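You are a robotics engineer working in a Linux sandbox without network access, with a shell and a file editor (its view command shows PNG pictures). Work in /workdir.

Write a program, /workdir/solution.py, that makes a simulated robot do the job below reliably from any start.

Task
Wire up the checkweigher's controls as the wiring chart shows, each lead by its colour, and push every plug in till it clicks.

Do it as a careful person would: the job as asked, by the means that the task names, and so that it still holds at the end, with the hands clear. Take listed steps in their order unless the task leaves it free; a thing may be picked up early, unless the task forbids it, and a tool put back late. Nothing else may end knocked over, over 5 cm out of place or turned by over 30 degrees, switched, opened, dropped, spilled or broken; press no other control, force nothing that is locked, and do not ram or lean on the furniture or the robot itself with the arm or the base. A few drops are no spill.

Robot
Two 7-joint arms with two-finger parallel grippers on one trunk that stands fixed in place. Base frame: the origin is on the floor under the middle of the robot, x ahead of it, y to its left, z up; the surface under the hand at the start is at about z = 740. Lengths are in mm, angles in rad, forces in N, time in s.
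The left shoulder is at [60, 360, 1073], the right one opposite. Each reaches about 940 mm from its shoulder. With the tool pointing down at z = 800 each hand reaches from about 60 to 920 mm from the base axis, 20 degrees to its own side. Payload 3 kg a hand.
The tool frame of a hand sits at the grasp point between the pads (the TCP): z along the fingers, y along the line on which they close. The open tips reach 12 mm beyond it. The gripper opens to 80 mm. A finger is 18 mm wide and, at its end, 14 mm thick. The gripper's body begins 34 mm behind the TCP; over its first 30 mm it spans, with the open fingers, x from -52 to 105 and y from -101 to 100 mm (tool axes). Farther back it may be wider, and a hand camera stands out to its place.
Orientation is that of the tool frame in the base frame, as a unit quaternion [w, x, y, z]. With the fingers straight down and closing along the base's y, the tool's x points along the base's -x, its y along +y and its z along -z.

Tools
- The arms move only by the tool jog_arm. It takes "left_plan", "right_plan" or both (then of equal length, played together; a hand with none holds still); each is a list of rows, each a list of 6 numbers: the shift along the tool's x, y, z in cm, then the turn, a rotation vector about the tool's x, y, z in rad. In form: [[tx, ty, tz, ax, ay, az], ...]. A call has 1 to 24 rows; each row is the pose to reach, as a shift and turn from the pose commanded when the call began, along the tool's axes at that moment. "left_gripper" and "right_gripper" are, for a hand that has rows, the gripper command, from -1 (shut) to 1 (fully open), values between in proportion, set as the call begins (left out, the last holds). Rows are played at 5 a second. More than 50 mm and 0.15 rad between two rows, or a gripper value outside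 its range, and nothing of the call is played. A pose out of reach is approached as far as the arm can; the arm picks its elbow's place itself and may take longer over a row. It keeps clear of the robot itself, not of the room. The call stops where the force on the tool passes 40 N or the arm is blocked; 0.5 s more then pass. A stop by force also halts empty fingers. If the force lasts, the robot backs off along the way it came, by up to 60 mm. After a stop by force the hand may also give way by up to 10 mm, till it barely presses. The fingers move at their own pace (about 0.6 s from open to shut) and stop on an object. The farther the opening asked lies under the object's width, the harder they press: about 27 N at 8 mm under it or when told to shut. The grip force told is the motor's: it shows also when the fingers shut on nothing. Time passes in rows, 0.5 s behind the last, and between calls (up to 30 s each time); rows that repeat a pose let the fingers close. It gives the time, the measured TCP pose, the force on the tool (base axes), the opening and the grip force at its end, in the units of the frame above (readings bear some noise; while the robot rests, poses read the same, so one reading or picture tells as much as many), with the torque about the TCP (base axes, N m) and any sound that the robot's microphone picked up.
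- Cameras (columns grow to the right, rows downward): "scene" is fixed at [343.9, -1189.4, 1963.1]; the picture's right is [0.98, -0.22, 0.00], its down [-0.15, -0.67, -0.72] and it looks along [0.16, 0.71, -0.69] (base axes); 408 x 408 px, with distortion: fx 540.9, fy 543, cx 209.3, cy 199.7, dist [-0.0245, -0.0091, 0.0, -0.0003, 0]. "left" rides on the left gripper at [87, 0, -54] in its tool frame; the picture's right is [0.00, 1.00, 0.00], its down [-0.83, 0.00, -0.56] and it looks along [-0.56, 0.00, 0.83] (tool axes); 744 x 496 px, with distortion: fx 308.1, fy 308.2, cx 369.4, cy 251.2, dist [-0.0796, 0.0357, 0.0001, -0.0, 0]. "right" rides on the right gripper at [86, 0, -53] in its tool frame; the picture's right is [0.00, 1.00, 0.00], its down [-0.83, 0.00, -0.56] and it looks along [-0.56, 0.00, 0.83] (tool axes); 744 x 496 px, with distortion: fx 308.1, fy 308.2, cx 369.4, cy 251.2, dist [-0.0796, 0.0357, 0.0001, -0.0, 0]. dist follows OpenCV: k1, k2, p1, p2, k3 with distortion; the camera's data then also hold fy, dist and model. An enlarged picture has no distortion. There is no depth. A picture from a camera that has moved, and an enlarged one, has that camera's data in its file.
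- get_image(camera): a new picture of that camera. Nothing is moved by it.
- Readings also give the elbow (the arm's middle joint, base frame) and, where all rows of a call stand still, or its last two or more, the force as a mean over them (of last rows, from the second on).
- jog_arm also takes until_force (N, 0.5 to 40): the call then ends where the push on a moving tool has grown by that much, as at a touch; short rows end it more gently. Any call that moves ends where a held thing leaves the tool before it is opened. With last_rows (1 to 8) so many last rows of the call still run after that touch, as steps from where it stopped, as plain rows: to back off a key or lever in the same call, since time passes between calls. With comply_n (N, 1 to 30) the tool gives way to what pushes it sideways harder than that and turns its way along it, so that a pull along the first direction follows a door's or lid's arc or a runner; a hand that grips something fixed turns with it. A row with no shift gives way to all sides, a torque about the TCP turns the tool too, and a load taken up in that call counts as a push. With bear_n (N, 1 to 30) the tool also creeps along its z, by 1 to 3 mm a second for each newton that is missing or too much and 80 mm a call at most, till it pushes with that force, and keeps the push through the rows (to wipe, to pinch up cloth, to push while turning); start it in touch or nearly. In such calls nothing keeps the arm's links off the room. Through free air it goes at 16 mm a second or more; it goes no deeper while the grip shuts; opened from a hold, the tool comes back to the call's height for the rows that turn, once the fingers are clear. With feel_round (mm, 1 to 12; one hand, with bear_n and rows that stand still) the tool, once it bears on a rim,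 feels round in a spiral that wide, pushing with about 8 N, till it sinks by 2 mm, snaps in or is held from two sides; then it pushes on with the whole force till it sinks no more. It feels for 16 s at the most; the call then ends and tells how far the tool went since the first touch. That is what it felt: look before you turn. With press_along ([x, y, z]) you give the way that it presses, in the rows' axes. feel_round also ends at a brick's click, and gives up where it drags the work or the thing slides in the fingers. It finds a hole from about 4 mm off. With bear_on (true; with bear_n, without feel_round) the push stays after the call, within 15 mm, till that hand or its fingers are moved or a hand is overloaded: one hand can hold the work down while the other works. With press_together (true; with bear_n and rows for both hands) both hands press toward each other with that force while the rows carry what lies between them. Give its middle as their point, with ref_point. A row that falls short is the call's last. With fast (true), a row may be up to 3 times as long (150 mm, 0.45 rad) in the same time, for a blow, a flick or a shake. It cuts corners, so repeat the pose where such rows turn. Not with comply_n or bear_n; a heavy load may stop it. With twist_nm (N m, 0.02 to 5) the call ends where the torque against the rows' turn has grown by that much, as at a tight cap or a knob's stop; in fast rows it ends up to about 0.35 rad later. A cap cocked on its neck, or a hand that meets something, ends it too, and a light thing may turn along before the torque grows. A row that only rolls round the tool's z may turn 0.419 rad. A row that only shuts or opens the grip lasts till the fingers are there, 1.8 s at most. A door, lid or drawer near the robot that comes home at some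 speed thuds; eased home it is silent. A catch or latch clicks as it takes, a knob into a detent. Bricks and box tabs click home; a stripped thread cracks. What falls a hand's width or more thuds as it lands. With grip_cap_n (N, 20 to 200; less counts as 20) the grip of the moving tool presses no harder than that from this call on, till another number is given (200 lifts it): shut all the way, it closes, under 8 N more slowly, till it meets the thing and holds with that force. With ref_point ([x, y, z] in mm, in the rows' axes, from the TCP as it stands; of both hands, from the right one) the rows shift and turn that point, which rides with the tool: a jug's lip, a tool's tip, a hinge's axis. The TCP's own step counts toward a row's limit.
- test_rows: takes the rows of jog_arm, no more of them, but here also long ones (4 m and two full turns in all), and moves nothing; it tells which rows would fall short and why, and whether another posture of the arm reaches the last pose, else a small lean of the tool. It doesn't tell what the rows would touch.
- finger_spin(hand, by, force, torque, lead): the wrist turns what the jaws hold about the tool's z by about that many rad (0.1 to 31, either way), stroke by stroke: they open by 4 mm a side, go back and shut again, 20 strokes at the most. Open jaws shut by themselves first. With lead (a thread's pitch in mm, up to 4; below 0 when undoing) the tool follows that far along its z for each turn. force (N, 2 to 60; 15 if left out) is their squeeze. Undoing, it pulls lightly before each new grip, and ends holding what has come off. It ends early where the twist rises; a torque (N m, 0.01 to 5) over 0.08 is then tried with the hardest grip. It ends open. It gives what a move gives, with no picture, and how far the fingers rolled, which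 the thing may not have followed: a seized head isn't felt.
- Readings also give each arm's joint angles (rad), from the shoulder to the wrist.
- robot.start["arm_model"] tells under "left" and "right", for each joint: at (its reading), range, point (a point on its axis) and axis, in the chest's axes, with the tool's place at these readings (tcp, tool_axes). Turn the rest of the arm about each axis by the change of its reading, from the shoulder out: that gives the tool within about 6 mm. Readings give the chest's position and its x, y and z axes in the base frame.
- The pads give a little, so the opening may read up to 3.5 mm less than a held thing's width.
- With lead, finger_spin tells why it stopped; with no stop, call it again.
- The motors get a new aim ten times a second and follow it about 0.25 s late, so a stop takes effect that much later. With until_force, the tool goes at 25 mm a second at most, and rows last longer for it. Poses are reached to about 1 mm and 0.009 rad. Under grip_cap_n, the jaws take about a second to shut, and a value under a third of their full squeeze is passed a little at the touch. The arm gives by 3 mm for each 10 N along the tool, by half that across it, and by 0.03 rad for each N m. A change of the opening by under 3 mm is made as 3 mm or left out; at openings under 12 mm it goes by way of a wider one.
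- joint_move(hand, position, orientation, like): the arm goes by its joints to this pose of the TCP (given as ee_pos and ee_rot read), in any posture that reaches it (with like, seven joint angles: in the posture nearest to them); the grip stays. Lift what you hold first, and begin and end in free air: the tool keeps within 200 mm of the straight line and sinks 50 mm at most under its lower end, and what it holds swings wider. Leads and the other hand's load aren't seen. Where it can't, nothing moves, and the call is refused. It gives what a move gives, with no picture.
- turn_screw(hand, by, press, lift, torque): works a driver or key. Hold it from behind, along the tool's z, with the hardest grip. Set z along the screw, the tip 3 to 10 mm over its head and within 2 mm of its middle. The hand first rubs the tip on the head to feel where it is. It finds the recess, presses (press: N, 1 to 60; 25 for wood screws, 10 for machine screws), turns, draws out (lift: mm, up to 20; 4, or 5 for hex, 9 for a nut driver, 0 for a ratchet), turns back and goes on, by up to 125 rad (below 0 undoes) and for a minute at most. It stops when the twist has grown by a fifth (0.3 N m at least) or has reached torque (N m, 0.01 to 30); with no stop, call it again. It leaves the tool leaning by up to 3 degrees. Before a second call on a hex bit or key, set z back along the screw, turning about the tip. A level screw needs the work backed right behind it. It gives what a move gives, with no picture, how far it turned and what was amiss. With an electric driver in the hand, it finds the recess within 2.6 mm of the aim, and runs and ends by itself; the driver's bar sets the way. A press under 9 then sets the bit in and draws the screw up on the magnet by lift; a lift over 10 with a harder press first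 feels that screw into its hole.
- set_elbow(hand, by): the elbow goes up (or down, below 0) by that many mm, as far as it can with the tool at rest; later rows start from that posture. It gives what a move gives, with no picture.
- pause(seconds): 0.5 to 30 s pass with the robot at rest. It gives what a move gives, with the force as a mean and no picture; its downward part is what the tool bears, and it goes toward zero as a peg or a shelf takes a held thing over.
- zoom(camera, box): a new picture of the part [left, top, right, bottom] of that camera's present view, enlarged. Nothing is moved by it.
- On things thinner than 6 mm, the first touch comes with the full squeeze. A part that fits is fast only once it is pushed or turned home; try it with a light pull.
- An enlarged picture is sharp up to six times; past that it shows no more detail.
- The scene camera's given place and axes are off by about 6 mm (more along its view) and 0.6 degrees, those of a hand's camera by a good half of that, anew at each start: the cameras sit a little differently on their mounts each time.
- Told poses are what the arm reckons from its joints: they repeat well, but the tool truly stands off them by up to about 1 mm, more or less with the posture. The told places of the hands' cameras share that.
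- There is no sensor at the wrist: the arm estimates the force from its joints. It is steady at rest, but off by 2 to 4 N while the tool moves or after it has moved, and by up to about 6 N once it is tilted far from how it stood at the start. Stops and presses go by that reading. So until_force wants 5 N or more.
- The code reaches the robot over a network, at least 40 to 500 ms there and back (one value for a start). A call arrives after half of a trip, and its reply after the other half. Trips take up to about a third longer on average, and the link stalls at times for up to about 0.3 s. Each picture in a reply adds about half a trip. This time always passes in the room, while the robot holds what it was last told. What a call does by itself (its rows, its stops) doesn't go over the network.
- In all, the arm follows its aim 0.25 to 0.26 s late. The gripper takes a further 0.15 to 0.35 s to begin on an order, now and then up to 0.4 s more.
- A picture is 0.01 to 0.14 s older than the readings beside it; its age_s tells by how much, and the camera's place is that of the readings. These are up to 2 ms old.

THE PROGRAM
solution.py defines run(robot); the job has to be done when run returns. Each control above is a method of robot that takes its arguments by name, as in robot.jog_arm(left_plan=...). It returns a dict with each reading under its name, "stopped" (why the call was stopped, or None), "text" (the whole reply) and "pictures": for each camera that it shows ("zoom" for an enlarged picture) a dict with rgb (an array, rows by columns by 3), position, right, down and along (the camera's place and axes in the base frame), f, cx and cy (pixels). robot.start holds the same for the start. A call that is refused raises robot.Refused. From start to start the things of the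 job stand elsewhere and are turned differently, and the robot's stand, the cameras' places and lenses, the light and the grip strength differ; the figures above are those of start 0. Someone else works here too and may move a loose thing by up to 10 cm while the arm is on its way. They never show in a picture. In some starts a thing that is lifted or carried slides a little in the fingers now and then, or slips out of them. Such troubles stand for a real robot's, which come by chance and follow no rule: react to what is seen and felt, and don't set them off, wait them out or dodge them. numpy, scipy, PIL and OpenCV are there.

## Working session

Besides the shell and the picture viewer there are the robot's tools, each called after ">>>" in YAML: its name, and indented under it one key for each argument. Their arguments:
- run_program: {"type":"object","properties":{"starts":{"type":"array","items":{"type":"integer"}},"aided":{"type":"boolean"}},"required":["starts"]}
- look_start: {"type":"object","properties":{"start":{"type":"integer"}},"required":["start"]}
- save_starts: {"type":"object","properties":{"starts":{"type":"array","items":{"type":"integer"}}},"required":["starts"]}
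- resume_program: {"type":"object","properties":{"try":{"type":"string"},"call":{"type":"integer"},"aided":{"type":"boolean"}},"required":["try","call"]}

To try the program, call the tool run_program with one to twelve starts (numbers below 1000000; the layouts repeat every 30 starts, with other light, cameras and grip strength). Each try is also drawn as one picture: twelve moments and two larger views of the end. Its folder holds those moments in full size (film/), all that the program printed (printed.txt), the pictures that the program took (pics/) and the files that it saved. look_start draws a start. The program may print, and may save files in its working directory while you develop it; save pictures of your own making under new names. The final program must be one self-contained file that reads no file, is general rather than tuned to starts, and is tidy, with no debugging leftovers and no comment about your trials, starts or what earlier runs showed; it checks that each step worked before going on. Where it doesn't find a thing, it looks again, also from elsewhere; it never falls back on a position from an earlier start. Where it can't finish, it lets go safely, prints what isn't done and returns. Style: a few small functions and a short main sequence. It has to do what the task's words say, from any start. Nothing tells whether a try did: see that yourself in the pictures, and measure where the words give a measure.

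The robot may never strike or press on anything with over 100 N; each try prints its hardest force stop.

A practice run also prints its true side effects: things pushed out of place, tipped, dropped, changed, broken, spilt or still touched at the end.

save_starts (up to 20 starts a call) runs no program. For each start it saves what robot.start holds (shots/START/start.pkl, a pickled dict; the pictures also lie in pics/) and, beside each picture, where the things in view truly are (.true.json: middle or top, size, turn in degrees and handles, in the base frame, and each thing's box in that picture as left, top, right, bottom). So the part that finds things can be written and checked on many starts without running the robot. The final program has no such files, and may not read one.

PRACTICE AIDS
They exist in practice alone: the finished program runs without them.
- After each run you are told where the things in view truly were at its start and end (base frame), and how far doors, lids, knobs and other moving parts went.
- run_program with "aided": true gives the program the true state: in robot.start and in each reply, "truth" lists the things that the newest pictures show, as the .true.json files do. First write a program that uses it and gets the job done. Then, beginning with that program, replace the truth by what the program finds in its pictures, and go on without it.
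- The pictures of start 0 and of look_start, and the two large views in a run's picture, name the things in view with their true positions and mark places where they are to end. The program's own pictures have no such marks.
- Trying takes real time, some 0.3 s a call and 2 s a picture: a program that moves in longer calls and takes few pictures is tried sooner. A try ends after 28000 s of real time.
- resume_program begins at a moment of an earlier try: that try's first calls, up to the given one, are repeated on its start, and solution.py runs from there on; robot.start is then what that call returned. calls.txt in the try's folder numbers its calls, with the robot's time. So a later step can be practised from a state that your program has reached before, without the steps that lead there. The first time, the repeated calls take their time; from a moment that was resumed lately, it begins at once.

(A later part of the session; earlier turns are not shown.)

>>> run_program:
  starts: [60,61,62,63,64,65,67,68,69,70,71,72]

```text
start 60: the program ran to its end; ended at 424 s after 255 calls; force stops 0; side effects: none; picture: runs/023_start60/film.png
truly, at the start (base frame, mm): green lead middle [502.0, 148.0, 743.0]; green plug middle [630.0, 182.0, 747.0], turned -96.0 degrees; green plug middle [622.0, 98.0, 747.0], turned -95.0 degrees; yellow lead middle [476.0, 249.0, 743.0]; yellow plug middle [585.0, 320.0, 747.0], turned -75.0 degrees; yellow plug middle [607.0, 240.0, 747.0], turned -80.0 degrees; red lead middle [530.0, -123.0, 743.0]; red plug middle [658.0, -93.0, 747.0], turned -95.0 degrees; red plug middle [650.0, -176.0, 747.0], turned -95.0 degrees; blue lead middle [558.0, 16.0, 743.0]; blue plug middle [684.0, 51.0, 747.0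], turned -93.0 degrees; blue plug middle [680.0, -33.0, 747.0], turned -93.0 degrees; black lead middle [535.0, -332.0, 743.0]; black plug middle [638.0, -251.0, 747.0], turned -71.0 degrees; black plug middle [666.0, -330.0, 747.0], turned -71.0 degrees
truly, at the end (base frame, mm): green lead middle [623.0, 161.0, 758.0]; green plug middle [745.0, 215.0, 780.0], turned -90.0 degrees; green plug middle [745.0, 114.0, 780.0], turned -90.0 degrees; yellow lead middle [635.0, 194.0, 763.0]; yellow plug middle [745.0, 315.0, 780.0], turned -90.0 degrees; yellow plug middle [745.0, 72.0, 780.0], turned -90.0 degrees; red lead middle [641.0, -105.0, 761.0]; red plug middle [745.0, 30.0, 780.0], turned -90.0 degrees; red plug middle [745.0, -240.0, 780.0], turned -90.0 degrees; blue lead middle [625.0, -80.0, 758.0]; blue plug middle [745.0, -12.0, 780.0], turned -90.0 degrees; blue plug middle [745.0, -150.0, 780.0], turned -90.0 degrees; black lead middle [641.0, -189.0, 762.0]; black plug middle [745.0, -54.0, 780.0], turned -90.0 degrees; black plug middle [745.0, -325.0, 780.0], turned -90.0 degrees

start 61: the program ran to its end; ended at 447 s after 255 calls; force stops 0; side effects: none; picture: runs/023_start61/film.png
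truly, at the start (base frame, mm): green lead middle [440.0, 109.0, 743.0]; green plug middle [577.0, 133.0, 747.0], turned -92.0 degrees; green plug middle [550.0, 63.0, 747.0], turned -92.0 degrees; yellow lead middle [495.0, 223.0, 743.0]; yellow plug middle [597.0, 306.0, 747.0], turned -70.0 degrees; yellow plug middle [626.0, 228.0, 747.0], turned -70.0 degrees; red lead middle [465.0, -170.0, 743.0]; red plug middle [585.0, -117.0, 747.0], turned -85.0 degrees; red plug middle [593.0, -201.0, 747.0], turned -85.0 degrees; blue lead middle [492.0, -8.0, 743.0]; blue plug middle [622.0, 13.0, 747.0], turned -101.0 degrees; blue plug middle [607.0, -70.0, 747.0], turned -98.0 degrees; black lead middle [443.0, -315.0, 743.0]; black plug middle [567.0, -272.0, 747.0], turned -90.0 degrees; black plug middle [567.0, -356.0, 747.0], turned -90.0 degrees
truly, at the end (base frame, mm): green lead middle [573.0, 115.0, 759.0]; green plug middle [695.0, 165.0, 780.0], turned -90.0 degrees; green plug middle [695.0, 64.0, 780.0], turned -90.0 degrees; yellow lead middle [584.0, 143.0, 763.0]; yellow plug middle [695.0, 265.0, 780.0], turned -90.0 degrees; yellow plug middle [695.0, 22.0, 780.0], turned -90.0 degrees; red lead middle [591.0, -155.0, 761.0]; red plug middle [695.0, -20.0, 780.0], turned -90.0 degrees; red plug middle [695.0, -290.0, 780.0], turned -90.0 degrees; blue lead middle [575.0, -129.0, 758.0]; blue plug middle [695.0, -62.0, 780.0], turned -90.0 degrees; blue plug middle [695.0, -200.0, 780.0], turned -90.0 degrees; black lead middle [591.0, -239.0, 761.0]; black plug middle [695.0, -104.0, 780.0], turned -90.0 degrees; black plug middle [695.0, -375.0, 780.0], turned -90.0 degrees

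start 62: the program ran to its end; ended at 554 s after 300 calls; force stops 0; side effects: none; picture: runs/023_start62/film.png
truly, at the start (base frame, mm): green lead middle [488.0, -24.0, 744.0]; green plug middle [602.0, 41.0, 747.0], turned -81.0 degrees; green plug middle [619.0, -42.0, 747.0], turned -80.0 degrees; yellow lead middle [478.0, 216.0, 743.0]; yellow plug middle [600.0, 264.0, 747.0], turned -87.0 degrees; yellow plug middle [604.0, 180.0, 747.0], turned -87.0 degrees; red lead middle [479.0, -182.0, 743.0]; red plug middle [600.0, -132.0, 747.0], turned -86.0 degrees; red plug middle [606.0, -215.0, 747.0], turned -86.0 degrees; blue lead middle [512.0, -38.0, 743.0]; blue plug middle [637.0, 4.0, 747.0], turned -90.0 degrees; blue plug middle [637.0, -80.0, 747.0], turned -90.0 degrees; black lead middle [480.0, -377.0, 743.0]; black plug middle [554.0, -269.0, 747.0], turned -53.0 degrees; black plug middle [605.0, -336.0, 747.0], turned -53.0 degrees
truly, at the end (base frame, mm): green lead middle [573.0, 112.0, 757.0]; green plug middle [694.0, 165.0, 779.0], turned -90.0 degrees; green plug middle [695.0, 64.0, 780.0], turned -90.0 degrees; yellow lead middle [585.0, 144.0, 763.0]; yellow plug middle [695.0, 265.0, 780.0], turned -90.0 degrees; yellow plug middle [695.0, 22.0, 780.0], turned -90.0 degrees; red lead middle [591.0, -155.0, 760.0]; red plug middle [695.0, -20.0, 780.0], turned -90.0 degrees; red plug middle [695.0, -290.0, 780.0], turned -90.0 degrees; blue lead middle [575.0, -130.0, 758.0]; blue plug middle [695.0, -62.0, 780.0], turned -90.0 degrees; blue plug middle [695.0, -200.0, 780.0], turned -90.0 degrees; black lead middle [591.0, -239.0, 762.0]; black plug middle [695.0, -104.0, 780.0], turned -90.0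 degrees; black plug middle [695.0, -375.0, 780.0], turned -90.0 degrees

start 63: the program ran to its end; ended at 521 s after 290 calls; force stops 0; side effects: none; picture: runs/023_start63/film.png
truly, at the start (base frame, mm): green lead middle [414.0, -32.0, 744.0]; green plug middle [544.0, 11.0, 747.0], turned -88.0 degrees; green plug middle [533.0, -78.0, 747.0], turned -90.0 degrees; yellow lead middle [497.0, 248.0, 743.0]; yellow plug middle [628.0, 247.0, 747.0], turned -109.0 degrees; yellow plug middle [600.0, 167.0, 747.0], turned -109.0 degrees; red lead middle [483.0, -260.0, 743.0]; red plug middle [586.0, -179.0, 747.0], turned -71.0 degrees; red plug middle [615.0, -258.0, 747.0], turned -70.0 degrees; blue lead middle [490.0, -65.0, 743.0]; blue plug middle [615.0, -27.0, 747.0], turned -92.0 degrees; blue plug middle [613.0, -111.0, 747.0], turned -91.0 degrees; black lead middle [439.0, -317.0, 745.0]; black plug middle [568.0, -328.0, 748.0], turned -109.0 degrees; black plug middle [538.0, -403.0, 747.0], turned -115.0 degrees; wiring chart middle [903.0, -168.0, 873.0], turned -89.0 degrees
truly, at the end (base frame, mm): green lead middle [573.0, 67.0, 758.0]; green plug middle [695.0, 115.0, 780.0], turned -90.0 degrees; green plug middle [695.0, 14.0, 780.0], turned -90.0 degrees; yellow lead middle [585.0, 94.0, 763.0]; yellow plug middle [695.0, 215.0, 780.0], turned -90.0 degrees; yellow plug middle [695.0, -28.0, 780.0], turned -90.0 degrees; red lead middle [591.0, -205.0, 761.0]; red plug middle [695.0, -70.0, 780.0], turned -90.0 degrees; red plug middle [695.0, -340.0, 780.0], turned -90.0 degrees; blue lead middle [575.0, -180.0, 758.0]; blue plug middle [695.0, -112.0, 780.0], turned -90.0 degrees; blue plug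 middle [695.0, -250.0, 780.0], turned -90.0 degrees; black lead middle [591.0, -289.0, 762.0]; black plug middle [695.0, -154.0, 780.0], turned -90.0 degrees; black plug middle [695.0, -425.0, 780.0], turned -90.0 degrees

start 64: the program ran to its end; ended at 439 s after 268 calls; force stops 0; side effects: none; picture: runs/023_start64/film.png
truly, at the start (base frame, mm): green lead middle [415.0, 108.0, 743.0]; green plug middle [540.0, 150.0, 747.0], turned -90.0 degrees; green plug middle [540.0, 66.0, 747.0], turned -90.0 degrees; yellow lead middle [438.0, 239.0, 743.0]; yellow plug middle [555.0, 299.0, 747.0], turned -82.0 degrees; yellow plug middle [567.0, 215.0, 747.0], turned -82.0 degrees; red lead middle [397.0, -123.0, 744.0]; red plug middle [507.0, -54.0, 747.0], turned -75.0 degrees; red plug middle [528.0, -135.0, 747.0], turned -75.0 degrees; blue lead middle [451.0, -46.0, 743.0]; blue plug middle [574.0, 10.0, 747.0], turned -84.0 degrees; blue plug middle [574.0, -75.0, 747.0], turned -81.0 degrees; black lead middle [430.0, -379.0, 743.0]; black plug middle [535.0, -300.0, 747.0], turned -72.0 degrees; black plug middle [561.0, -380.0, 747.0], turned -72.0 degrees; wiring chart middle [884.0, 58.0, 873.0], turned -92.0 degrees
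truly, at the end (base frame, mm): green lead middle [523.0, 111.0, 758.0]; green plug middle [645.0, 165.0, 780.0], turned -90.0 degrees; green plug middle [645.0, 64.0, 779.0], turned -90.0 degrees; yellow lead middle [535.0, 144.0, 763.0]; yellow plug middle [645.0, 265.0, 780.0], turned -90.0 degrees; yellow plug middle [645.0, 22.0, 780.0], turned -90.0 degrees; red lead middle [540.0, -154.0, 764.0]; red plug middle [645.0, -20.0, 780.0], turned -90.0 degrees; red plug middle [645.0, -290.0, 780.0], turned -90.0 degrees; blue lead middle [524.0, -133.0, 758.0]; blue plug middle [645.0, -62.0, 780.0], turned -89.0 degrees; blue plug middle [645.0, -200.0, 780.0], turned -90.0 degrees; black lead middle [540.0, -239.0, 765.0]; black plug middle [645.0, -104.0, 780.0], turned -90.0 degrees; black plug middle [645.0, -375.0, 780.0], turned -90.0 degrees

start 65: the program ran to its end; ended at 527 s after 259 calls; force stops 0; side effects: none; picture: runs/023_start65/film.png
truly, at the start (base frame, mm): green lead middle [519.0, 111.0, 744.0]; green plug middle [647.0, 141.0, 747.0], turned -96.0 degrees; green plug middle [639.0, 57.0, 747.0], turned -96.0 degrees; yellow lead middle [533.0, 232.0, 743.0]; yellow plug middle [656.0, 278.0, 747.0], turned -88.0 degrees; yellow plug middle [658.0, 194.0, 747.0], turned -88.0 degrees; red lead middle [496.0, -112.0, 743.0]; red plug middle [590.0, -21.0, 747.0], turned -64.0 degrees; red plug middle [626.0, -97.0, 747.0], turned -64.0 degrees; blue lead middle [560.0, 65.0, 743.0]; blue plug middle [685.0, 106.0, 747.0], turned -90.0 degrees; blue plug middle [684.0, 22.0, 747.0], turned -90.0 degrees; black lead middle [543.0, -247.0, 743.0]; black plug middle [654.0, -177.0, 747.0], turned -76.0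 degrees; black plug middle [674.0, -259.0, 747.0], turned -76.0 degrees
truly, at the end (base frame, mm): green lead middle [623.0, 213.0, 759.0]; green plug middle [745.0, 265.0, 780.0], turned -90.0 degrees; green plug middle [745.0, 164.0, 780.0], turned -90.0 degrees; yellow lead middle [635.0, 242.0, 760.0]; yellow plug middle [745.0, 365.0, 780.0], turned -90.0 degrees; yellow plug middle [745.0, 122.0, 779.0], turned -90.0 degrees; red lead middle [641.0, -55.0, 760.0]; red plug middle [745.0, 80.0, 780.0], turned -90.0 degrees; red plug middle [745.0, -190.0, 780.0], turned -90.0 degrees; blue lead middle [625.0, -30.0, 758.0]; blue plug middle [745.0, 38.0, 780.0], turned -90.0 degrees; blue plug middle [745.0, -100.0, 780.0], turned -90.0 degrees; black lead middle [641.0, -139.0, 762.0]; black plug middle [745.0, -4.0, 780.0], turned -90.0 degrees; black plug middle [745.0, -275.0, 780.0], turned -90.0 degrees

start 67: the program ran to its end; ended at 495 s after 273 calls; force stops 0; side effects: none; picture: runs/023_start67/film.png
truly, at the start (base frame, mm): green lead middle [468.0, 22.0, 744.0]; green plug middle [572.0, 92.0, 748.0], turned -78.0 degrees; green plug middle [604.0, 14.0, 747.0], turned -75.0 degrees; yellow lead middle [456.0, 119.0, 744.0]; yellow plug middle [542.0, 220.0, 747.0], turned -60.0 degrees; yellow plug middle [584.0, 145.0, 747.0], turned -59.0 degrees; red lead middle [461.0, -175.0, 743.0]; red plug middle [566.0, -95.0, 747.0], turned -73.0 degrees; red plug middle [592.0, -175.0, 747.0], turned -71.0 degrees; blue lead middle [497.0, -97.0, 744.0]; blue plug middle [624.0, -53.0, 747.0], turned -89.0 degrees; blue plug middle [618.0, -136.0, 747.0], turned -87.0 degrees; black lead middle [466.0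, -312.0, 743.0]; black plug middle [597.0, -306.0, 747.0], turned -106.0 degrees; black plug middle [573.0, -387.0, 747.0], turned -106.0 degrees
truly, at the end (base frame, mm): green lead middle [573.0, 67.0, 758.0]; green plug middle [695.0, 115.0, 779.0], turned -90.0 degrees; green plug middle [695.0, 14.0, 780.0], turned -90.0 degrees; yellow lead middle [585.0, 94.0, 763.0]; yellow plug middle [695.0, 215.0, 780.0], turned -90.0 degrees; yellow plug middle [695.0, -28.0, 780.0], turned -90.0 degrees; red lead middle [591.0, -203.0, 762.0]; red plug middle [695.0, -70.0, 780.0], turned -90.0 degrees; red plug middle [695.0, -340.0, 780.0], turned -90.0 degrees; blue lead middle [575.0, -183.0, 759.0]; blue plug middle [695.0, -112.0, 780.0], turned -90.0 degrees; blue plug middle [695.0, -250.0, 780.0], turned -90.0 degrees; black lead middle [590.0, -288.0, 763.0]; black plug middle [695.0, -154.0, 780.0], turned -90.0 degrees; black plug middle [695.0, -425.0, 780.0], turned -90.0 degrees

start 68: the program ran to its end; ended at 515 s after 313 calls; force stops 1, the hardest at 40 N; side effects: none; picture: runs/023_start68/film.png
truly, at the start (base frame, mm): green lead middle [469.0, 182.0, 743.0]; green plug middle [600.0, 189.0, 747.0], turned -106.0 degrees; green plug middle [578.0, 108.0, 747.0], turned -106.0 degrees; yellow lead middle [453.0, 297.0, 743.0]; yellow plug middle [583.0, 320.0, 747.0], turned -99.0 degrees; yellow plug middle [570.0, 237.0, 747.0], turned -99.0 degrees; red lead middle [422.0, -94.0, 744.0]; red plug middle [522.0, -8.0, 747.0], turned -66.0 degrees; red plug middle [552.0, -85.0, 747.0], turned -67.0 degrees; blue lead middle [497.0, -40.0, 743.0]; blue plug middle [604.0, 35.0, 747.0], turned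 -73.0 degrees; blue plug middle [629.0, -46.0, 747.0], turned -73.0 degrees; black lead middle [399.0, -179.0, 744.0]; black plug middle [527.0, -209.0, 747.0], turned -115.0 degrees; black plug middle [489.0, -271.0, 747.0], turned -121.0 degrees
truly, at the end (base frame, mm): green lead middle [573.0, 162.0, 758.0]; green plug middle [695.0, 215.0, 780.0], turned -90.0 degrees; green plug middle [695.0, 114.0, 779.0], turned -90.0 degrees; yellow lead middle [584.0, 194.0, 762.0]; yellow plug middle [694.0, 315.0, 779.0], turned -90.0 degrees; yellow plug middle [694.0, 72.0, 779.0], turned -91.0 degrees; red lead middle [597.0, -100.0, 769.0]; red plug middle [695.0, 30.0, 780.0], turned -90.0 degrees; red plug middle [695.0, -240.0, 780.0], turned -90.0 degrees; blue lead middle [574.0, -81.0, 759.0]; blue plug middle [695.0, -12.0, 780.0], turned -90.0 degrees; blue plug middle [695.0, -150.0, 780.0], turned -90.0 degrees; black lead middle [591.0, -189.0, 761.0]; black plug middle [695.0, -54.0, 780.0], turned -90.0 degrees; black plug middle [695.0, -325.0, 780.0], turned -90.0 degrees

start 69: the program ran to its end; ended at 506 s after 275 calls; force stops 0; side effects: none; picture: runs/023_start69/film.png
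truly, at the start (base frame, mm): green lead middle [481.0, 140.0, 743.0]; green plug middle [600.0, 194.0, 747.0], turned -84.0 degrees; green plug middle [608.0, 110.0, 747.0], turned -84.0 degrees; yellow lead middle [482.0, 248.0, 743.0]; yellow plug middle [579.0, 337.0, 747.0], turned -66.0 degrees; yellow plug middle [613.0, 260.0, 747.0], turned -66.0 degrees; red lead middle [423.0, -72.0, 744.0]; red plug middle [544.0, -55.0, 748.0], turned -111.0 degrees; red plug middle [545.0, -136.0, 747.0], turned -97.0 degrees; blue lead middle [493.0, 16.0, 745.0]; blue plug middle [621.0, 55.0, 747.0], turned -88.0 degrees; blue plug middle [614.0, -27.0, 747.0], turned -91.0 degrees; black lead middle [473.0, -310.0, 743.0]; black plug middle [576.0, -229.0, 747.0], turned -70.0 degrees; black plug middle [604.0, -308.0, 747.0], turned -70.0 degrees
truly, at the end (base frame, mm): green lead middle [573.0, 162.0, 758.0]; green plug middle [695.0, 215.0, 780.0], turned -90.0 degrees; green plug middle [695.0, 114.0, 780.0], turned -90.0 degrees; yellow lead middle [584.0, 194.0, 763.0]; yellow plug middle [695.0, 315.0, 780.0], turned -90.0 degrees; yellow plug middle [695.0, 72.0, 780.0], turned -90.0 degrees; red lead middle [591.0, -104.0, 761.0]; red plug middle [695.0, 30.0, 780.0], turned -90.0 degrees; red plug middle [695.0, -240.0, 780.0], turned -90.0 degrees; blue lead middle [575.0, -79.0, 758.0]; blue plug middle [695.0, -12.0, 780.0], turned -90.0 degrees; blue plug middle [695.0, -150.0, 780.0], turned -90.0 degrees; black lead middle [591.0, -189.0, 762.0]; black plug middle [695.0, -54.0, 780.0], turned -90.0 degrees; black plug middle [695.0, -325.0, 780.0], turned -90.0 degrees

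start 70: the program ran to its end; ended at 511 s after 255 calls; force stops 0; side effects: none; picture: runs/023_start70/film.png
truly, at the start (base frame, mm): green lead middle [508.0, 122.0, 743.0]; green plug middle [624.0, 183.0, 747.0], turned -81.0 degrees; green plug middle [638.0, 101.0, 747.0], turned -81.0 degrees; yellow lead middle [493.0, 297.0, 743.0]; yellow plug middle [621.0, 327.0, 747.0], turned -96.0 degrees; yellow plug middle [613.0, 244.0, 747.0], turned -96.0 degrees; red lead middle [527.0, -93.0, 743.0]; red plug middle [658.0, -91.0, 747.0], turned -108.0 degrees; red plug middle [632.0, -171.0, 747.0], turned -108.0 degrees; blue lead middle [523.0, 11.0, 743.0]; blue plug middle [647.0, 54.0, 747.0], turned -89.0 degrees; blue plug middle [648.0, -30.0, 747.0], turned -89.0 degrees; black lead middle [553.0, -302.0, 743.0]; black plug middle [675.0, -255.0, 747.0], turned -88.0 degrees; black plug middle [679.0, -339.0, 747.0], turned -88.0 degrees
truly, at the end (base frame, mm): green lead middle [623.0, 161.0, 758.0]; green plug middle [744.0, 215.0, 779.0], turned -90.0 degrees; green plug middle [745.0, 114.0, 780.0], turned -90.0 degrees; yellow lead middle [635.0, 195.0, 762.0]; yellow plug middle [744.0, 315.0, 779.0], turned -89.0 degrees; yellow plug middle [745.0, 72.0, 780.0], turned -90.0 degrees; red lead middle [641.0, -104.0, 760.0]; red plug middle [745.0, 30.0, 780.0], turned -90.0 degrees; red plug middle [745.0, -240.0, 780.0], turned -90.0 degrees; blue lead middle [624.0, -79.0, 758.0]; blue plug middle [745.0, -12.0, 780.0], turned -90.0 degrees; blue plug middle [745.0, -150.0, 780.0], turned -90.0 degrees; black lead middle [641.0, -189.0, 761.0]; black plug middle [745.0, -54.0, 780.0], turned -90.0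 degrees; black plug middle [745.0, -325.0, 779.0], turned -90.0 degrees

start 71: the program ran to its end; ended at 417 s after 257 calls; force stops 0; side effects: none; picture: runs/023_start71/film.png
truly, at the start (base frame, mm): green lead middle [391.0, 103.0, 744.0]; green plug middle [518.0, 120.0, 747.0], turned -103.0 degrees; green plug middle [506.0, 35.0, 747.0], turned -101.0 degrees; yellow lead middle [403.0, 203.0, 744.0]; yellow plug middle [523.0, 267.0, 747.0], turned -80.0 degrees; yellow plug middle [527.0, 186.0, 747.0], turned -78.0 degrees; red lead middle [394.0, -31.0, 744.0]; red plug middle [521.0, -38.0, 747.0], turned -114.0 degrees; red plug middle [497.0, -119.0, 747.0], turned -112.0 degrees; blue lead middle [462.0, -35.0, 743.0]; blue plug middle [587.0, 4.0, 747.0], turned -91.0 degrees; blue plug middle [587.0, -80.0, 747.0], turned -90.0 degrees; black lead middle [448.0, -205.0, 743.0]; black plug middle [579.0, -189.0, 747.0], turned -102.0 degrees; black plug middle [562.0, -271.0, 747.0], turned -102.0 degrees
truly, at the end (base frame, mm): green lead middle [523.0, 114.0, 759.0]; green plug middle [645.0, 165.0, 780.0], turned -90.0 degrees; yellow lead middle [536.0, 142.0, 760.0]; yellow plug middle [645.0, 265.0, 780.0], turned -90.0 degrees; yellow plug middle [645.0, 22.0, 780.0], turned -90.0 degrees; red lead middle [540.0, -151.0, 762.0]; red plug middle [645.0, -20.0, 780.0], turned -90.0 degrees; red plug middle [645.0, -289.0, 780.0], turned -92.0 degrees; blue lead middle [524.0, -135.0, 759.0]; blue plug middle [645.0, -62.0, 780.0], turned -90.0 degrees; blue plug middle [645.0, -200.0, 780.0], turned -89.0 degrees; black lead middle [542.0, -238.0, 759.0]; black plug middle [645.0, -104.0,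 780.0], turned -90.0 degrees; black plug middle [645.0, -375.0, 780.0], turned -90.0 degrees

start 72: the program ran to its end; ended at 411 s after 255 calls; force stops 0; side effects: none; picture: runs/023_start72/film.png
truly, at the start (base frame, mm): green lead middle [418.0, 48.0, 743.0]; green plug middle [526.0, 122.0, 747.0], turned -74.0 degrees; green plug middle [549.0, 41.0, 747.0], turned -74.0 degrees; yellow lead middle [418.0, 193.0, 743.0]; yellow plug middle [521.0, 275.0, 747.0], turned -70.0 degrees; yellow plug middle [549.0, 195.0, 747.0], turned -70.0 degrees; red lead middle [436.0, -170.0, 743.0]; red plug middle [560.0, -128.0, 747.0], turned -90.0 degrees; red plug middle [561.0, -212.0, 747.0], turned -90.0 degrees; blue lead middle [446.0, -60.0, 743.0]; blue plug middle [568.0, -13.0, 747.0], turned -87.0 degrees; blue plug middle [572.0, -96.0, 747.0], turned -87.0 degrees; black lead middle [415.0, -337.0, 743.0]; black plug middle [528.0, -270.0, 747.0], turned -78.0 degrees; black plug middle [545.0, -352.0, 747.0], turned -78.0 degrees; wiring chart middle [859.0, -158.0, 873.0], turned -89.0 degrees
truly, at the end (base frame, mm): green lead middle [523.0, 111.0, 759.0]; green plug middle [645.0, 165.0, 780.0], turned -90.0 degrees; green plug middle [645.0, 64.0, 780.0], turned -90.0 degrees; yellow lead middle [535.0, 144.0, 763.0]; yellow plug middle [645.0, 265.0, 780.0], turned -90.0 degrees; yellow plug middle [645.0, 22.0, 780.0], turned -90.0 degrees; red lead middle [541.0, -155.0, 761.0]; red plug middle [645.0, -20.0, 780.0], turned -90.0 degrees; red plug middle [645.0, -290.0, 780.0], turned -90.0 degrees; blue lead middle [524.0, -130.0, 757.0]; blue plug middle [645.0, -62.0, 779.0], turned -90.0 degrees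; blue plug middle [645.0, -200.0, 780.0], turned -90.0 degrees; black lead middle [541.0, -239.0, 762.0]; black plug middle [645.0, -104.0, 780.0], turned -90.0 degrees; black plug middle [645.0, -375.0, 780.0], turned -90.0 degrees
```

```bash
cd /workdir; ls; ls dev runs; wc -l dev/p*.py; python3 dev/sm.py 23 | head -100
```

```text
dev
pics
runs
shots
solution.py
start0
v
dev:
base.py
cam.py
cj.py
dist.py
ent.py
fitrail.py
jt.py
lg.py
m20.py
maps.py
mk.sh
p1.py
p1_v3.py
p2.py
p2_v1.py
p2_v2.py
p2b.py
p3.py
p3_v1.py
p3_v2.py
p3_v3.py
p3_v4.py
pics.py
probe.py
prof.py
rec.py
seat.py
show.py
sm.py
st.py
st2.py
t1.py
t10.py
t11.py
t12.py
t2.py
t3.py
t4.py
t5.py
t6.py
t7.py
t8.py
t9.py
tri.py
v1.py
zs.py

runs:
002_start0
003_start0
004_start0
005_start0
006_start0
007_start0
008_start0
009_start0
010_start0
010_start6
011_start0
011_start16
011_start7
012_start1
012_start10
012_start11
012_start2
012_start3
012_start4
012_start5
012_start7
012_start8
012_start9
013_start4
014_start11
014_start12
014_start13
014_start14
014_start15
014_start16
014_start17
014_start18
014_start19
014_start4
014_start7
014_start8
015_start15
016_start15
017_start15
018_start12
019_start10
020_start30
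020_start31
020_start32
020_start33
020_start34
020_start35
020_start36
020_start39
020_start40
020_start42
020_start43
020_start45
021_start37
021_start38
021_start41
021_start44
021_start45
021_start46
021_start47
021_start48
021_start49
021_start66
021_start73
021_start75
022_start73
023_start60
023_start61
023_start62
023_start63
023_start64
023_start65
023_start67
023_start68
023_start69
023_start70
023_start71
023_start72
   178 dev/p1.py
   171 dev/p1_v3.py
   169 dev/p2.py
    94 dev/p2_v1.py
   158 dev/p2_v2.py
    51 dev/p2b.py
   401 dev/p3.py
   162 dev/p3_v1.py
   361 dev/p3_v2.py
   394 dev/p3_v3.py
   404 dev/p3_v4.py
    13 dev/pics.py
     8 dev/probe.py
    16 dev/prof.py
  2580 total
===== 023_start60 #253 
#37   held [0.7 1.2 -0.2] 0.07 0.61 13.50 blue  < blue reject valve right >
#57   held [0.8 1.2 -0.0] -0.70 0.64 13.30 blue  < blue port 4 right >
#133   entry -48 0 covered 160.77 -> 20.93  < yellow port 2 left >
#136    ! [] stopped in row 3 (left hand): the force on the tool changed by as much as was asked; the commanded pose now lies on the row's line, as fa  < yellow port 2 left >
#137   grasp [0.1 -1.4 2.8] 13.20 [-0.1 1.1 2.8]  < yellow port 2 left >
#141   held [0.0 0.1 -3.0] 0.15 0.58 13.10 yellow  < yellow port 2 left >
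#184   held [0.6 1.1 -0.5] 0.39 0.60 13.40 red  < red port 3 right >
#225   held [2.5 1.2 -0.7] -0.02 0.57 13.30 black  < black port 5 right >
===== 023_start61 #253 
#37   held [0.2 1.6 -0.4] -0.64 0.58 13.50 blue  < blue reject valve right >
#57   held [-0.3 1.5 0.5] 0.13 0.61 13.50 blue  < blue port 4 right >
#133   close [-115.1 312.4] 59.16 0.60  < yellow photo eye left >
#156   entry -50 -8 covered 163.22 -> 25.01  < red belt encoder right >
#164   held [-0.1 1.6 -0.4] 0.28 0.60 13.20 red  < red belt encoder right >
#184   held [0.7 1.6 -0.3] 0.51 0.57 13.50 red  < red port 3 right >
#205   held [1.1 1.6 0.3] 0.27 0.54 13.50 black  < black warning beacon right >
#223    ! steep route [0.234, 0.367, 0.073, 2.363, 1.728, 0.08, -1.974]  < black port 5 right >
#225   held [1.1 1.6 0.3] -0.05 0.54 13.50 black  < black port 5 right >
===== 023_start62 #298 
#80   held [0.9 -1.3 0.0] 0.05 0.57 13.60 green  < green load cell left >
#92   entry -17 0 covered 204.57 -> 25.26  < green port 1 left >
#95    ! [] stopped in row 3 (left hand): the force on the tool changed by as much as was asked; the commanded pose now lies on the row's line, as far  < green port 1 left >
#96   grasp [-0.1 0.6 6.8] 13.30 [0.3 1.2 2.5]  < green port 1 left >
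#100   held [0.6 -1.5 -5.0] -5.56 0.43 13.30 green  < green port 1 left >
#103    ! [] stopped in row 7 (left hand): the force on the tool changed by as much as was asked; the commanded pose now lies on the row's line, as fa  < green port 1 left >
#111   entry -14 0 covered 175.17 -> 19.01  < green port 1 left >
#119   held [0.2 -1.2 -0.7] 0.72 0.55 13.60 green  < green port 1 left >
#140   held [2.2 -1.3 -0.3] 0.09 0.60 13.60 yellow  < yellow photo eye left >
#152   entry 0 26 covered 147.01 -> 21.87  < yellow port 2 left >
#155    ! [] stopped in row 3 (left hand): the force on the tool changed by as much as was asked; the commanded pose now lies on the row's line, as fa  < yellow port 2 left >
#156   grasp [-1.1 -0.5 3.3] 13.60 [-0.1 0.5 1.5]  < yellow port 2 left >
#160   held [0.7 -1.5 -3.3] -0.18 0.52 13.60 yellow  < yellow port 2 left >
#163    ! [] stopped in row 7 (left hand): the force on the tool changed by as much as was asked; the commanded pose now lies on the row's line, as fa  < yellow port 2 left >
#171   entry -27 5 covered 138.16 -> 22.99  < yellow port 2 left >
#179   held [1.0 -1.6 -1.0] 0.20 0.56 13.60 yellow  < yellow port 2 left >
#194   entry -25 -3 covered 154.07 -> 23.74  < red belt encoder right >
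#287  check port 1 [-0.9 -1.0 0.0] 0.27 0.45 green  <  >
#289  check load cell [-1.4 -1.3 0.0] 0.40 0.47 green  <  >
#293    ! pushed again load cell 1.38 True 0.84 [-21.1 2.2 4.6] 13.30  < black port 5 right >
===== 023_start63 #288 
#12 cal left [709.8 -70.2 779.7] 0.07 [-1.864, 0.47, 0.621, 0.002, -0.002, -0.001] 19 1.00  <  >
#65   held [1.1 -1.3 0.2] 0.24 0.59 13.30 blue  < blue port 4 right >
#97  seen green [-110.8 -83.2] -39.63 0.76 0.36  <  >
#102   entry -19 -3 covered 182.15 -> 22.89  < green port 1 right >
#105    ! [] stopped in row 3 (right hand): the force on the tool changed by as much as was asked; the commanded pose now lies on the row's line, as f  < green port 1 right >
#106   grasp [-0.2 0.1 6.1] 12.90 [-0.9 -0.3 1.5]  < green port 1 right >
#110   held [-0.6 -1.0 -4.9] -5.10 0.47 12.90 green  < green port 1 right >
#113    ! [] stopped in row 7 (right hand): the force on the tool changed by as much as was asked; the commanded pose now lies on the row's line, as f  < green port 1 right >
#125   close [-138.2 -37.4] -58.16 0.43  < green port 1 right >
#125   entry -6 0 covered 128.64 -> 20.80  < green port 1 right >
#191   entry -26 -3 covered 174.48 -> 23.68  < red belt encoder right >
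#199   held [-0.7 -1.1 0.5] -0.02 0.63 13.30 red  < red belt encoder right >
#219   held [0.8 -1.1 -0.5] 0.00 0.54 13.30 red  < red port 3 right >
#238    ! steep route [1.129, 0.595, -0.922, 2.484, 2.004, 0.216, -1.297]  < black warning beacon right >
#240   held [0.8 -1.3 0.5] -0.26 0.55 13.30 black  < black warning beacon right >
#252   entry -7 0 covered 78.08 -> 17.84  < black port 5 right >
#258    ! steep route [0.735, 0.464, -0.569, 2.347, 1.772, 0.26, -1.737]  < black port 5 right >
#260   held [1.4 -1.2 0.7] 0.29 0.60 13.30 black  < black port 5 right >
===== 023_start64 #266 
#156   entry 40 23 covered 136.03 -> 16.29  < red port 3 right >
#160   grasp [0.1 -0.5 -0.2] 0.00 [1.9 0.5 0.3]  < red port 3 right >
#169   entry 19 1 covered 309.55 -> 24.80  < red port 3 right >
#189   entry 40 -19 covered 137.42 -> 18.89  < red belt encoder right >
#236    ! steep route [0.061, 0.332, 0.209, 2.398, 2.026, 0.023, -2.244]  < black port 5 right >
#262  check port 1 [-1.0 0.1 0.0] 0.61 0.42 green  <  >
===== 023_start65 #257 
#37   held [1.6 1.5 -0.5] 0.26 0.59 13.70 blue  < blue reject valve right >
#100   held [0.4 0.8 2.3] -5.54 0.46 13.70 green  < green port 1 left >
#121   held [-0.8 1.1 0.5] 0.08 0.48 13.70 yellow  < yellow port 2 left >
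#156   entry -21 0 covered 149.97 -> 23.19  < red belt encoder right >
#164   held [-0.2 1.6 -0.6] 0.29 0.61 13.30 red  < red belt encoder right >
#178   entry -5 -2 covered 95.39 -> 23.90  < red port 3 left >
#209   held [0.9 1.7 -1.3] 0.61 0.54 13.30 black  < black warning beacon right >
#221   entry -18 0 covered 171.31 -> 17.11  < black port 5 right >
#229   held [1.0 1.8 -0.5] 0.48 0.50 13.30 black  < black port 5 right >
#251  check port 2 [-0.8 0.3 0.0] -0.09 0.48 yellow  <  >
===== 023_start67 #271 
#133   entry 0 19 covered 136.51 -> 16.63  < yellow port 2 left >
#135    ! [] stopped in row 12 (left hand): the force on the tool changed by as much as was asked; the commanded pose now lies on the row's line, as f  < yellow port 2 left >
#135   grasp [0.4 0.1 13.4] 23.40 [1.0 1.4 1.5]  < yellow port 2 left >
#143   entry 3 -3 covered 97.37 -> 24.51  < yellow port 2 left >
#224  seen black [-119.6 -235.5] 24.59 0.50 0.28  <  >
#228   entry -31 0 covered 260.73 -> 19.56  < black port 5 right >
#262  check load cell [-1.2 0.2 0.0] -0.08 0.47 green  <  >
#266    ! pushed again load cell 1.20 True -0.27 [-23.7 4.9 5.3] 13.10  < black port 5 right >
===== 023_start68 #308 
#57   held [0.1 1.2 -0.2] -0.16 0.57 13.60 blue  < blue port 4 right >
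#133   entry -33 0 covered 165.44 -> 25.31  < yellow port 2 left >
#156   entry 40 -15 covered 162.28 -> 14.07  < red port 3 right >
#164   held [-5.2 0.9 -0.4] -1.06 0.51 13.30 red  < red port 3 right >
#176   entry -26 8 covered 154.36 -> 30.26  < red belt encoder right >
#184   held [0.4 0.5 2.5] -6.20 0.49 13.30 red  < red belt encoder right >
#186   before [-5.4 -1.0 -2.0] [-18.1 -6.6 -5.5]  < red belt encoder right >
#187   push [14.6 2.4 -0.2] [-19.7 -2.6 -3.3] 13.60   < red belt encoder right >
#188   push [15.8 2.3 -0.9] [-27.4 -3.5 -1.4] 13.60   < red belt encoder right >
#189    ! [] stopped in row 3 (right hand): the force on the tool passed its limit at 40 N (the readings are from after the stop); the commanded pose   < red belt encoder right >
#189   push [18.6 3.3 -0.8] [-4.8 -0.8 1.2] 13.60   < red belt encoder right >
#192   held [0.8 -0.1 2.5] -9.03 0.32 13.60 red  < red belt encoder right >
#195    ! [] stopped in row 5 (right hand): the force on the tool changed by as much as was asked; the commanded pose now lies on the row's line, as f  < red belt encoder right >
```

```bash
cd /workdir; cat dev/p1.py
```

```text
"""Wires the checkweigher: finds the rail and the plugs by camera, and clicks each plug into its socket."""
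from contextlib import suppress
from itertools import product

import cv2
import numpy as np
from scipy.ndimage import map_coordinates
from scipy.optimize import least_squares
from scipy.spatial.transform import Rotation

UP = np.array([0.0, 0.0, 1.0])
TABLE_Z = 740.0
SOCKET_Z = TABLE_Z + 39.7
PLUG_Z = TABLE_Z + 7.3  # the axis of a plug that lies on the table
GRIP_Z = TABLE_Z + 15.7  # the TCP when it grips such a plug, with the fingertips just off the table
CARRY_Z = TABLE_Z + 78.0
# The wiring chart: each lead's colour with its two sockets, in the order of work.
CHART = {"blue": ("port 4", "reject valve"), "green": ("port 1", "load cell"), "yellow": ("port 2", "photo eye"),
         "red": ("port 3", "belt encoder"), "black": ("port 5", "warning beacon")}
COLOURS = {name: colour for colour, names in CHART.items() for name in names}
# The sockets' places along the rail, in mm to the left of port 3.
SOCKETS = {"photo eye": 285.0, "load cell": 185.0, "port 1": 84.0, "port 2": 42.0, "port 3": 0.0, "port 4": -42.0,
           "port 5": -84.0, "reject valve": -180.0, "belt encoder": -270.0, "warning beacon": -355.0}
PLATE_EDGE = -33.0  # the rail's foot plate reaches out to here, in mm from the sockets
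BODY_HALF, PIN_TIP = 11.3, 29.1  # mm from the middle of a plug's coloured body
SEATED = -20.5  # where that middle stands, from its socket, when the plug is home
HUES = {"red": (0, 9), "yellow": (45, 12), "green": (130, 35), "blue": (222, 25)}  # middle and half width, degrees
MOUNT_SPREAD = np.array([3, 3, 6, 0.006, 0.006, 0.006])  # how far a hand's camera tends to sit off its told place
FINGER_ROW = 330  # the fingers fill a hand camera's picture from this row on
LEAN = 25.0  # the hand leans back by this many degrees, so that its body clears the devices


# ---------------------------------------------------------------- geometry and pictures

def unit(v):
    return v / np.linalg.norm(v, axis=-1, keepdims=True)


def heading(yaw):
    return np.array([np.cos(np.radians(yaw)), np.sin(np.radians(yaw)), 0.0])


def tool_axes(yaw, lean, roll=0.0):
    """The tool's axes with the fingers down, then swung forward by lean and turned by yaw (degrees)."""
    return Rotation.from_euler("ZYX", [yaw, -lean, roll], degrees=True).as_matrix() @ np.diag([-1.0, 1.0, -1.0])


class Rail:
    """The row of sockets. Its frame has the origin at port 3, x into the sockets and y along the row."""

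    def __init__(self, x, y, yaw):
        self.origin, self.yaw = np.array([x, y, SOCKET_Z]), yaw
        self.axes = np.array([heading(yaw), heading(yaw + 90), UP])

    def point(self, ahead, left, up=0.0):
        return self.origin + np.array([ahead, left, up]) @ self.axes

    def socket(self, name):
        return self.point(0, SOCKETS[name])

    def local(self, points):
        return (points - self.origin) @ self.axes.T


class View:
    """A picture with its camera. mount holds the camera's shift (mm) and turn (rad) from its told place."""

    def __init__(self, picture, mount=np.zeros(6)):
        self.picture, self.rgb = picture, picture["rgb"]
        told = np.array([picture["right"], picture["down"], picture["along"]], float).T
        self.eye = np.array(picture["position"], float) + told @ mount[:3]
        self.axes = told @ Rotation.from_rotvec(mount[3:]).as_matrix()
        self.focal = np.array([picture["f"], picture.get("fy", picture["f"])])
        self.centre = np.array([picture["cx"], picture["cy"]])
        self.dist = picture.get("dist", np.zeros(5))

    def project(self, points):
        local = (points - self.eye) @ self.axes
        flat = local[..., :2] / np.maximum(local[..., 2:], 1.0)
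        r2 = np.minimum((flat ** 2).sum(-1, keepdims=True), 4.0)
        return self.centre + self.focal * flat * (1 + self.dist[0] * r2 + self.dist[1] * r2 ** 2)

    def shows(self, points, margin=0):
        pixel = self.project(points)
        return ((pixel >= margin) & (pixel < np.array(self.rgb.shape[1::-1]) - margin)).all(-1)

    def sample(self, image, points):
        """The image's values where a grid of points in space appears."""
        pixel = self.project(points).astype(np.float32)
        return cv2.remap(image, pixel[..., 0], pixel[..., 1], cv2.INTER_LINEAR)


def plane_grid(origin, row_axis, rows, column_axis, columns):
    return origin + rows[:, None, None] * row_axis + columns[None, :, None] * column_axis


# ---------------------------------------------------------------- finding the rail

def socket_map(view, face_x):
    """How much each spot of the upright plane x = face_x looks like a socket; returns a lookup for points."""
    heights, lefts = np.arange(-90.0, 90.0), np.arange(-750.0, 750.0)
    grid = plane_grid(np.array([face_x, 0, SOCKET_Z]), UP, heights, heading(90), lefts)
    grey = view.sample(view.rgb.mean(2).astype(np.float32), grid)
    radius = np.hypot(*np.mgrid[-12:13, -12:13])
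    ring = cv2.GaussianBlur(((radius > 4.3) & (radius < 9.5)).astype(np.float32), (0, 0), 1.2)
    match = np.pad(cv2.matchTemplate(grey, ring, cv2.TM_CCOEFF_NORMED), 12)
    hole = np.pad(cv2.matchTemplate(grey, ring[5:-5, 5:-5], cv2.TM_CCOEFF_NORMED), 7)
    score = cv2.dilate(np.clip(match, 0, 1) * np.clip(hole, 0, 1) * view.shows(grid, 10), np.ones((3, 3)))

    def lookup(points):
        hit = view.eye + (points - view.eye) * (face_x - view.eye[0]) / (points[..., :1] - view.eye[0])
        return map_coordinates(score, [hit[..., 2] - SOCKET_Z - heights[0], hit[..., 1] - lefts[0]], order=1)
    return lookup


def find_rail(view):
    """The rail's place that puts most of its sockets on socket-like spots, with a first guess of the mount; or None.

    The height is searched too, since a camera that sits askew sees the row too high or too low.
    """
    lefts, offsets = np.arange(-300.0, 300.0, 2), np.array(list(SOCKETS.values()))
    best = (0.0,)
    for face_x in np.arange(view.eye[0] + 150, 900, 50):
        lookup, aheads = socket_map(view, face_x), face_x + np.arange(-26.0, 26.0, 2)
        for height, yaw in product(np.arange(-15.0, 16, 3), np.arange(-12.0, 13)):
            origins = plane_grid(UP * (SOCKET_Z + height), heading(0), aheads, heading(90), lefts)
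            total = lookup(origins[:, :, None] + offsets[:, None] * heading(yaw + 90)).sum(-1)
            i, j = np.unravel_index(total.argmax(), total.shape)
            if total[i, j] > best[0]:
                best = (total[i, j], Rail(aheads[i], lefts[j], yaw), np.r_[-height * UP @ view.axes, 0, 0, 0])
    return best[1:] if best[0] > 3.5 else None


def socket_centre(view, rail, name, reach):
    """The point of the rail's face, within reach of the socket, round which the picture is most symmetric."""
    guess, scale, size = rail.socket(name), 4, 11
    if not view.shows(guess, 25) or unit(guess - view.eye) @ rail.axes[0] < 0.45:
        return None
    span = np.arange(-(reach + size) * scale, (reach + size) * scale + 1) / scale
    patch = view.sample(view.rgb.astype(np.float32), plane_grid(guess, UP, span, rail.axes[1], span))
    radius = np.hypot(*np.mgrid[-size * scale:size * scale + 1, -size * scale:size * scale + 1]) / scale
    inner = slice(size * scale, -size * scale)

    def total(image, weights):
        return cv2.filter2D(image, cv2.CV_64F, weights)[inner, inner]

    patch = (patch - patch.mean((0, 1))).astype(np.float64)
    rings = [np.clip(1 - np.abs(radius - r) / 0.6, 0, 1) for r in np.arange(0, size - 0.5, 0.6)]
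    disc = sum(rings)
    level = (total(patch, disc) ** 2).sum(-1) / disc.sum()
    explained = sum((total(patch, ring) ** 2).sum(-1) / ring.sum() for ring in rings) - level
    share = explained / (total((patch ** 2).sum(-1), disc) - level + 20 * disc.sum())
    i, j = np.unravel_index(share.argmax(), share.shape)
    if share[i, j] < 0.6 or min(i, j) == 0 or max(i, j) == len(share) - 1:
        return None
    peak = [(a - c) / (2 * (a - 2 * b + c)) for a, b, c in (share[i - 1:i + 2, j], share[i, j - 1:j + 2])]
    return guess + ((i + peak[0]) / scale - reach) * UP + ((j + peak[1]) / scale - reach) * rail.axes[1]


def fit_rail(pictures, rail, mount):
    """Fits the rail's place and the camera's mounting to several pictures; also lists the sockets that fit well."""
    def misses(guess):
        place, views = Rail(*guess[:3]), [View(picture, guess[3:]) for picture in pictures]
        return np.reshape([np.cross((place.socket(name) - views[k].eye) @ views[k].axes, ray) for k, name, ray in seen], (-1, 3))

    def softened(guess):  # a false match far off has next to no pull
        errors = misses(guess)
        return np.r_[guess[3:] / MOUNT_SPREAD, np.ravel(errors / 0.4 / (1 + (errors ** 2).sum(1, keepdims=True)) ** 0.4)]

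    for reach in (13, 13, 6, 4):
        seen = []
        for k, picture in enumerate(pictures):
            view = View(picture, mount)
            centres = {name: socket_centre(view, rail, name, reach) for name in SOCKETS}
            seen += [(k, name, unit((c - view.eye) @ view.axes)) for name, c in centres.items() if c is not None]
        fit = least_squares(softened, [*rail.origin[:2], rail.yaw, *mount], x_scale="jac").x
        rail, mount = Rail(*fit[:3]), fit[3:]
    return rail, mount, [name for (_, name, _), miss in zip(seen, misses(fit)) if np.linalg.norm(miss) < 1.5]
```

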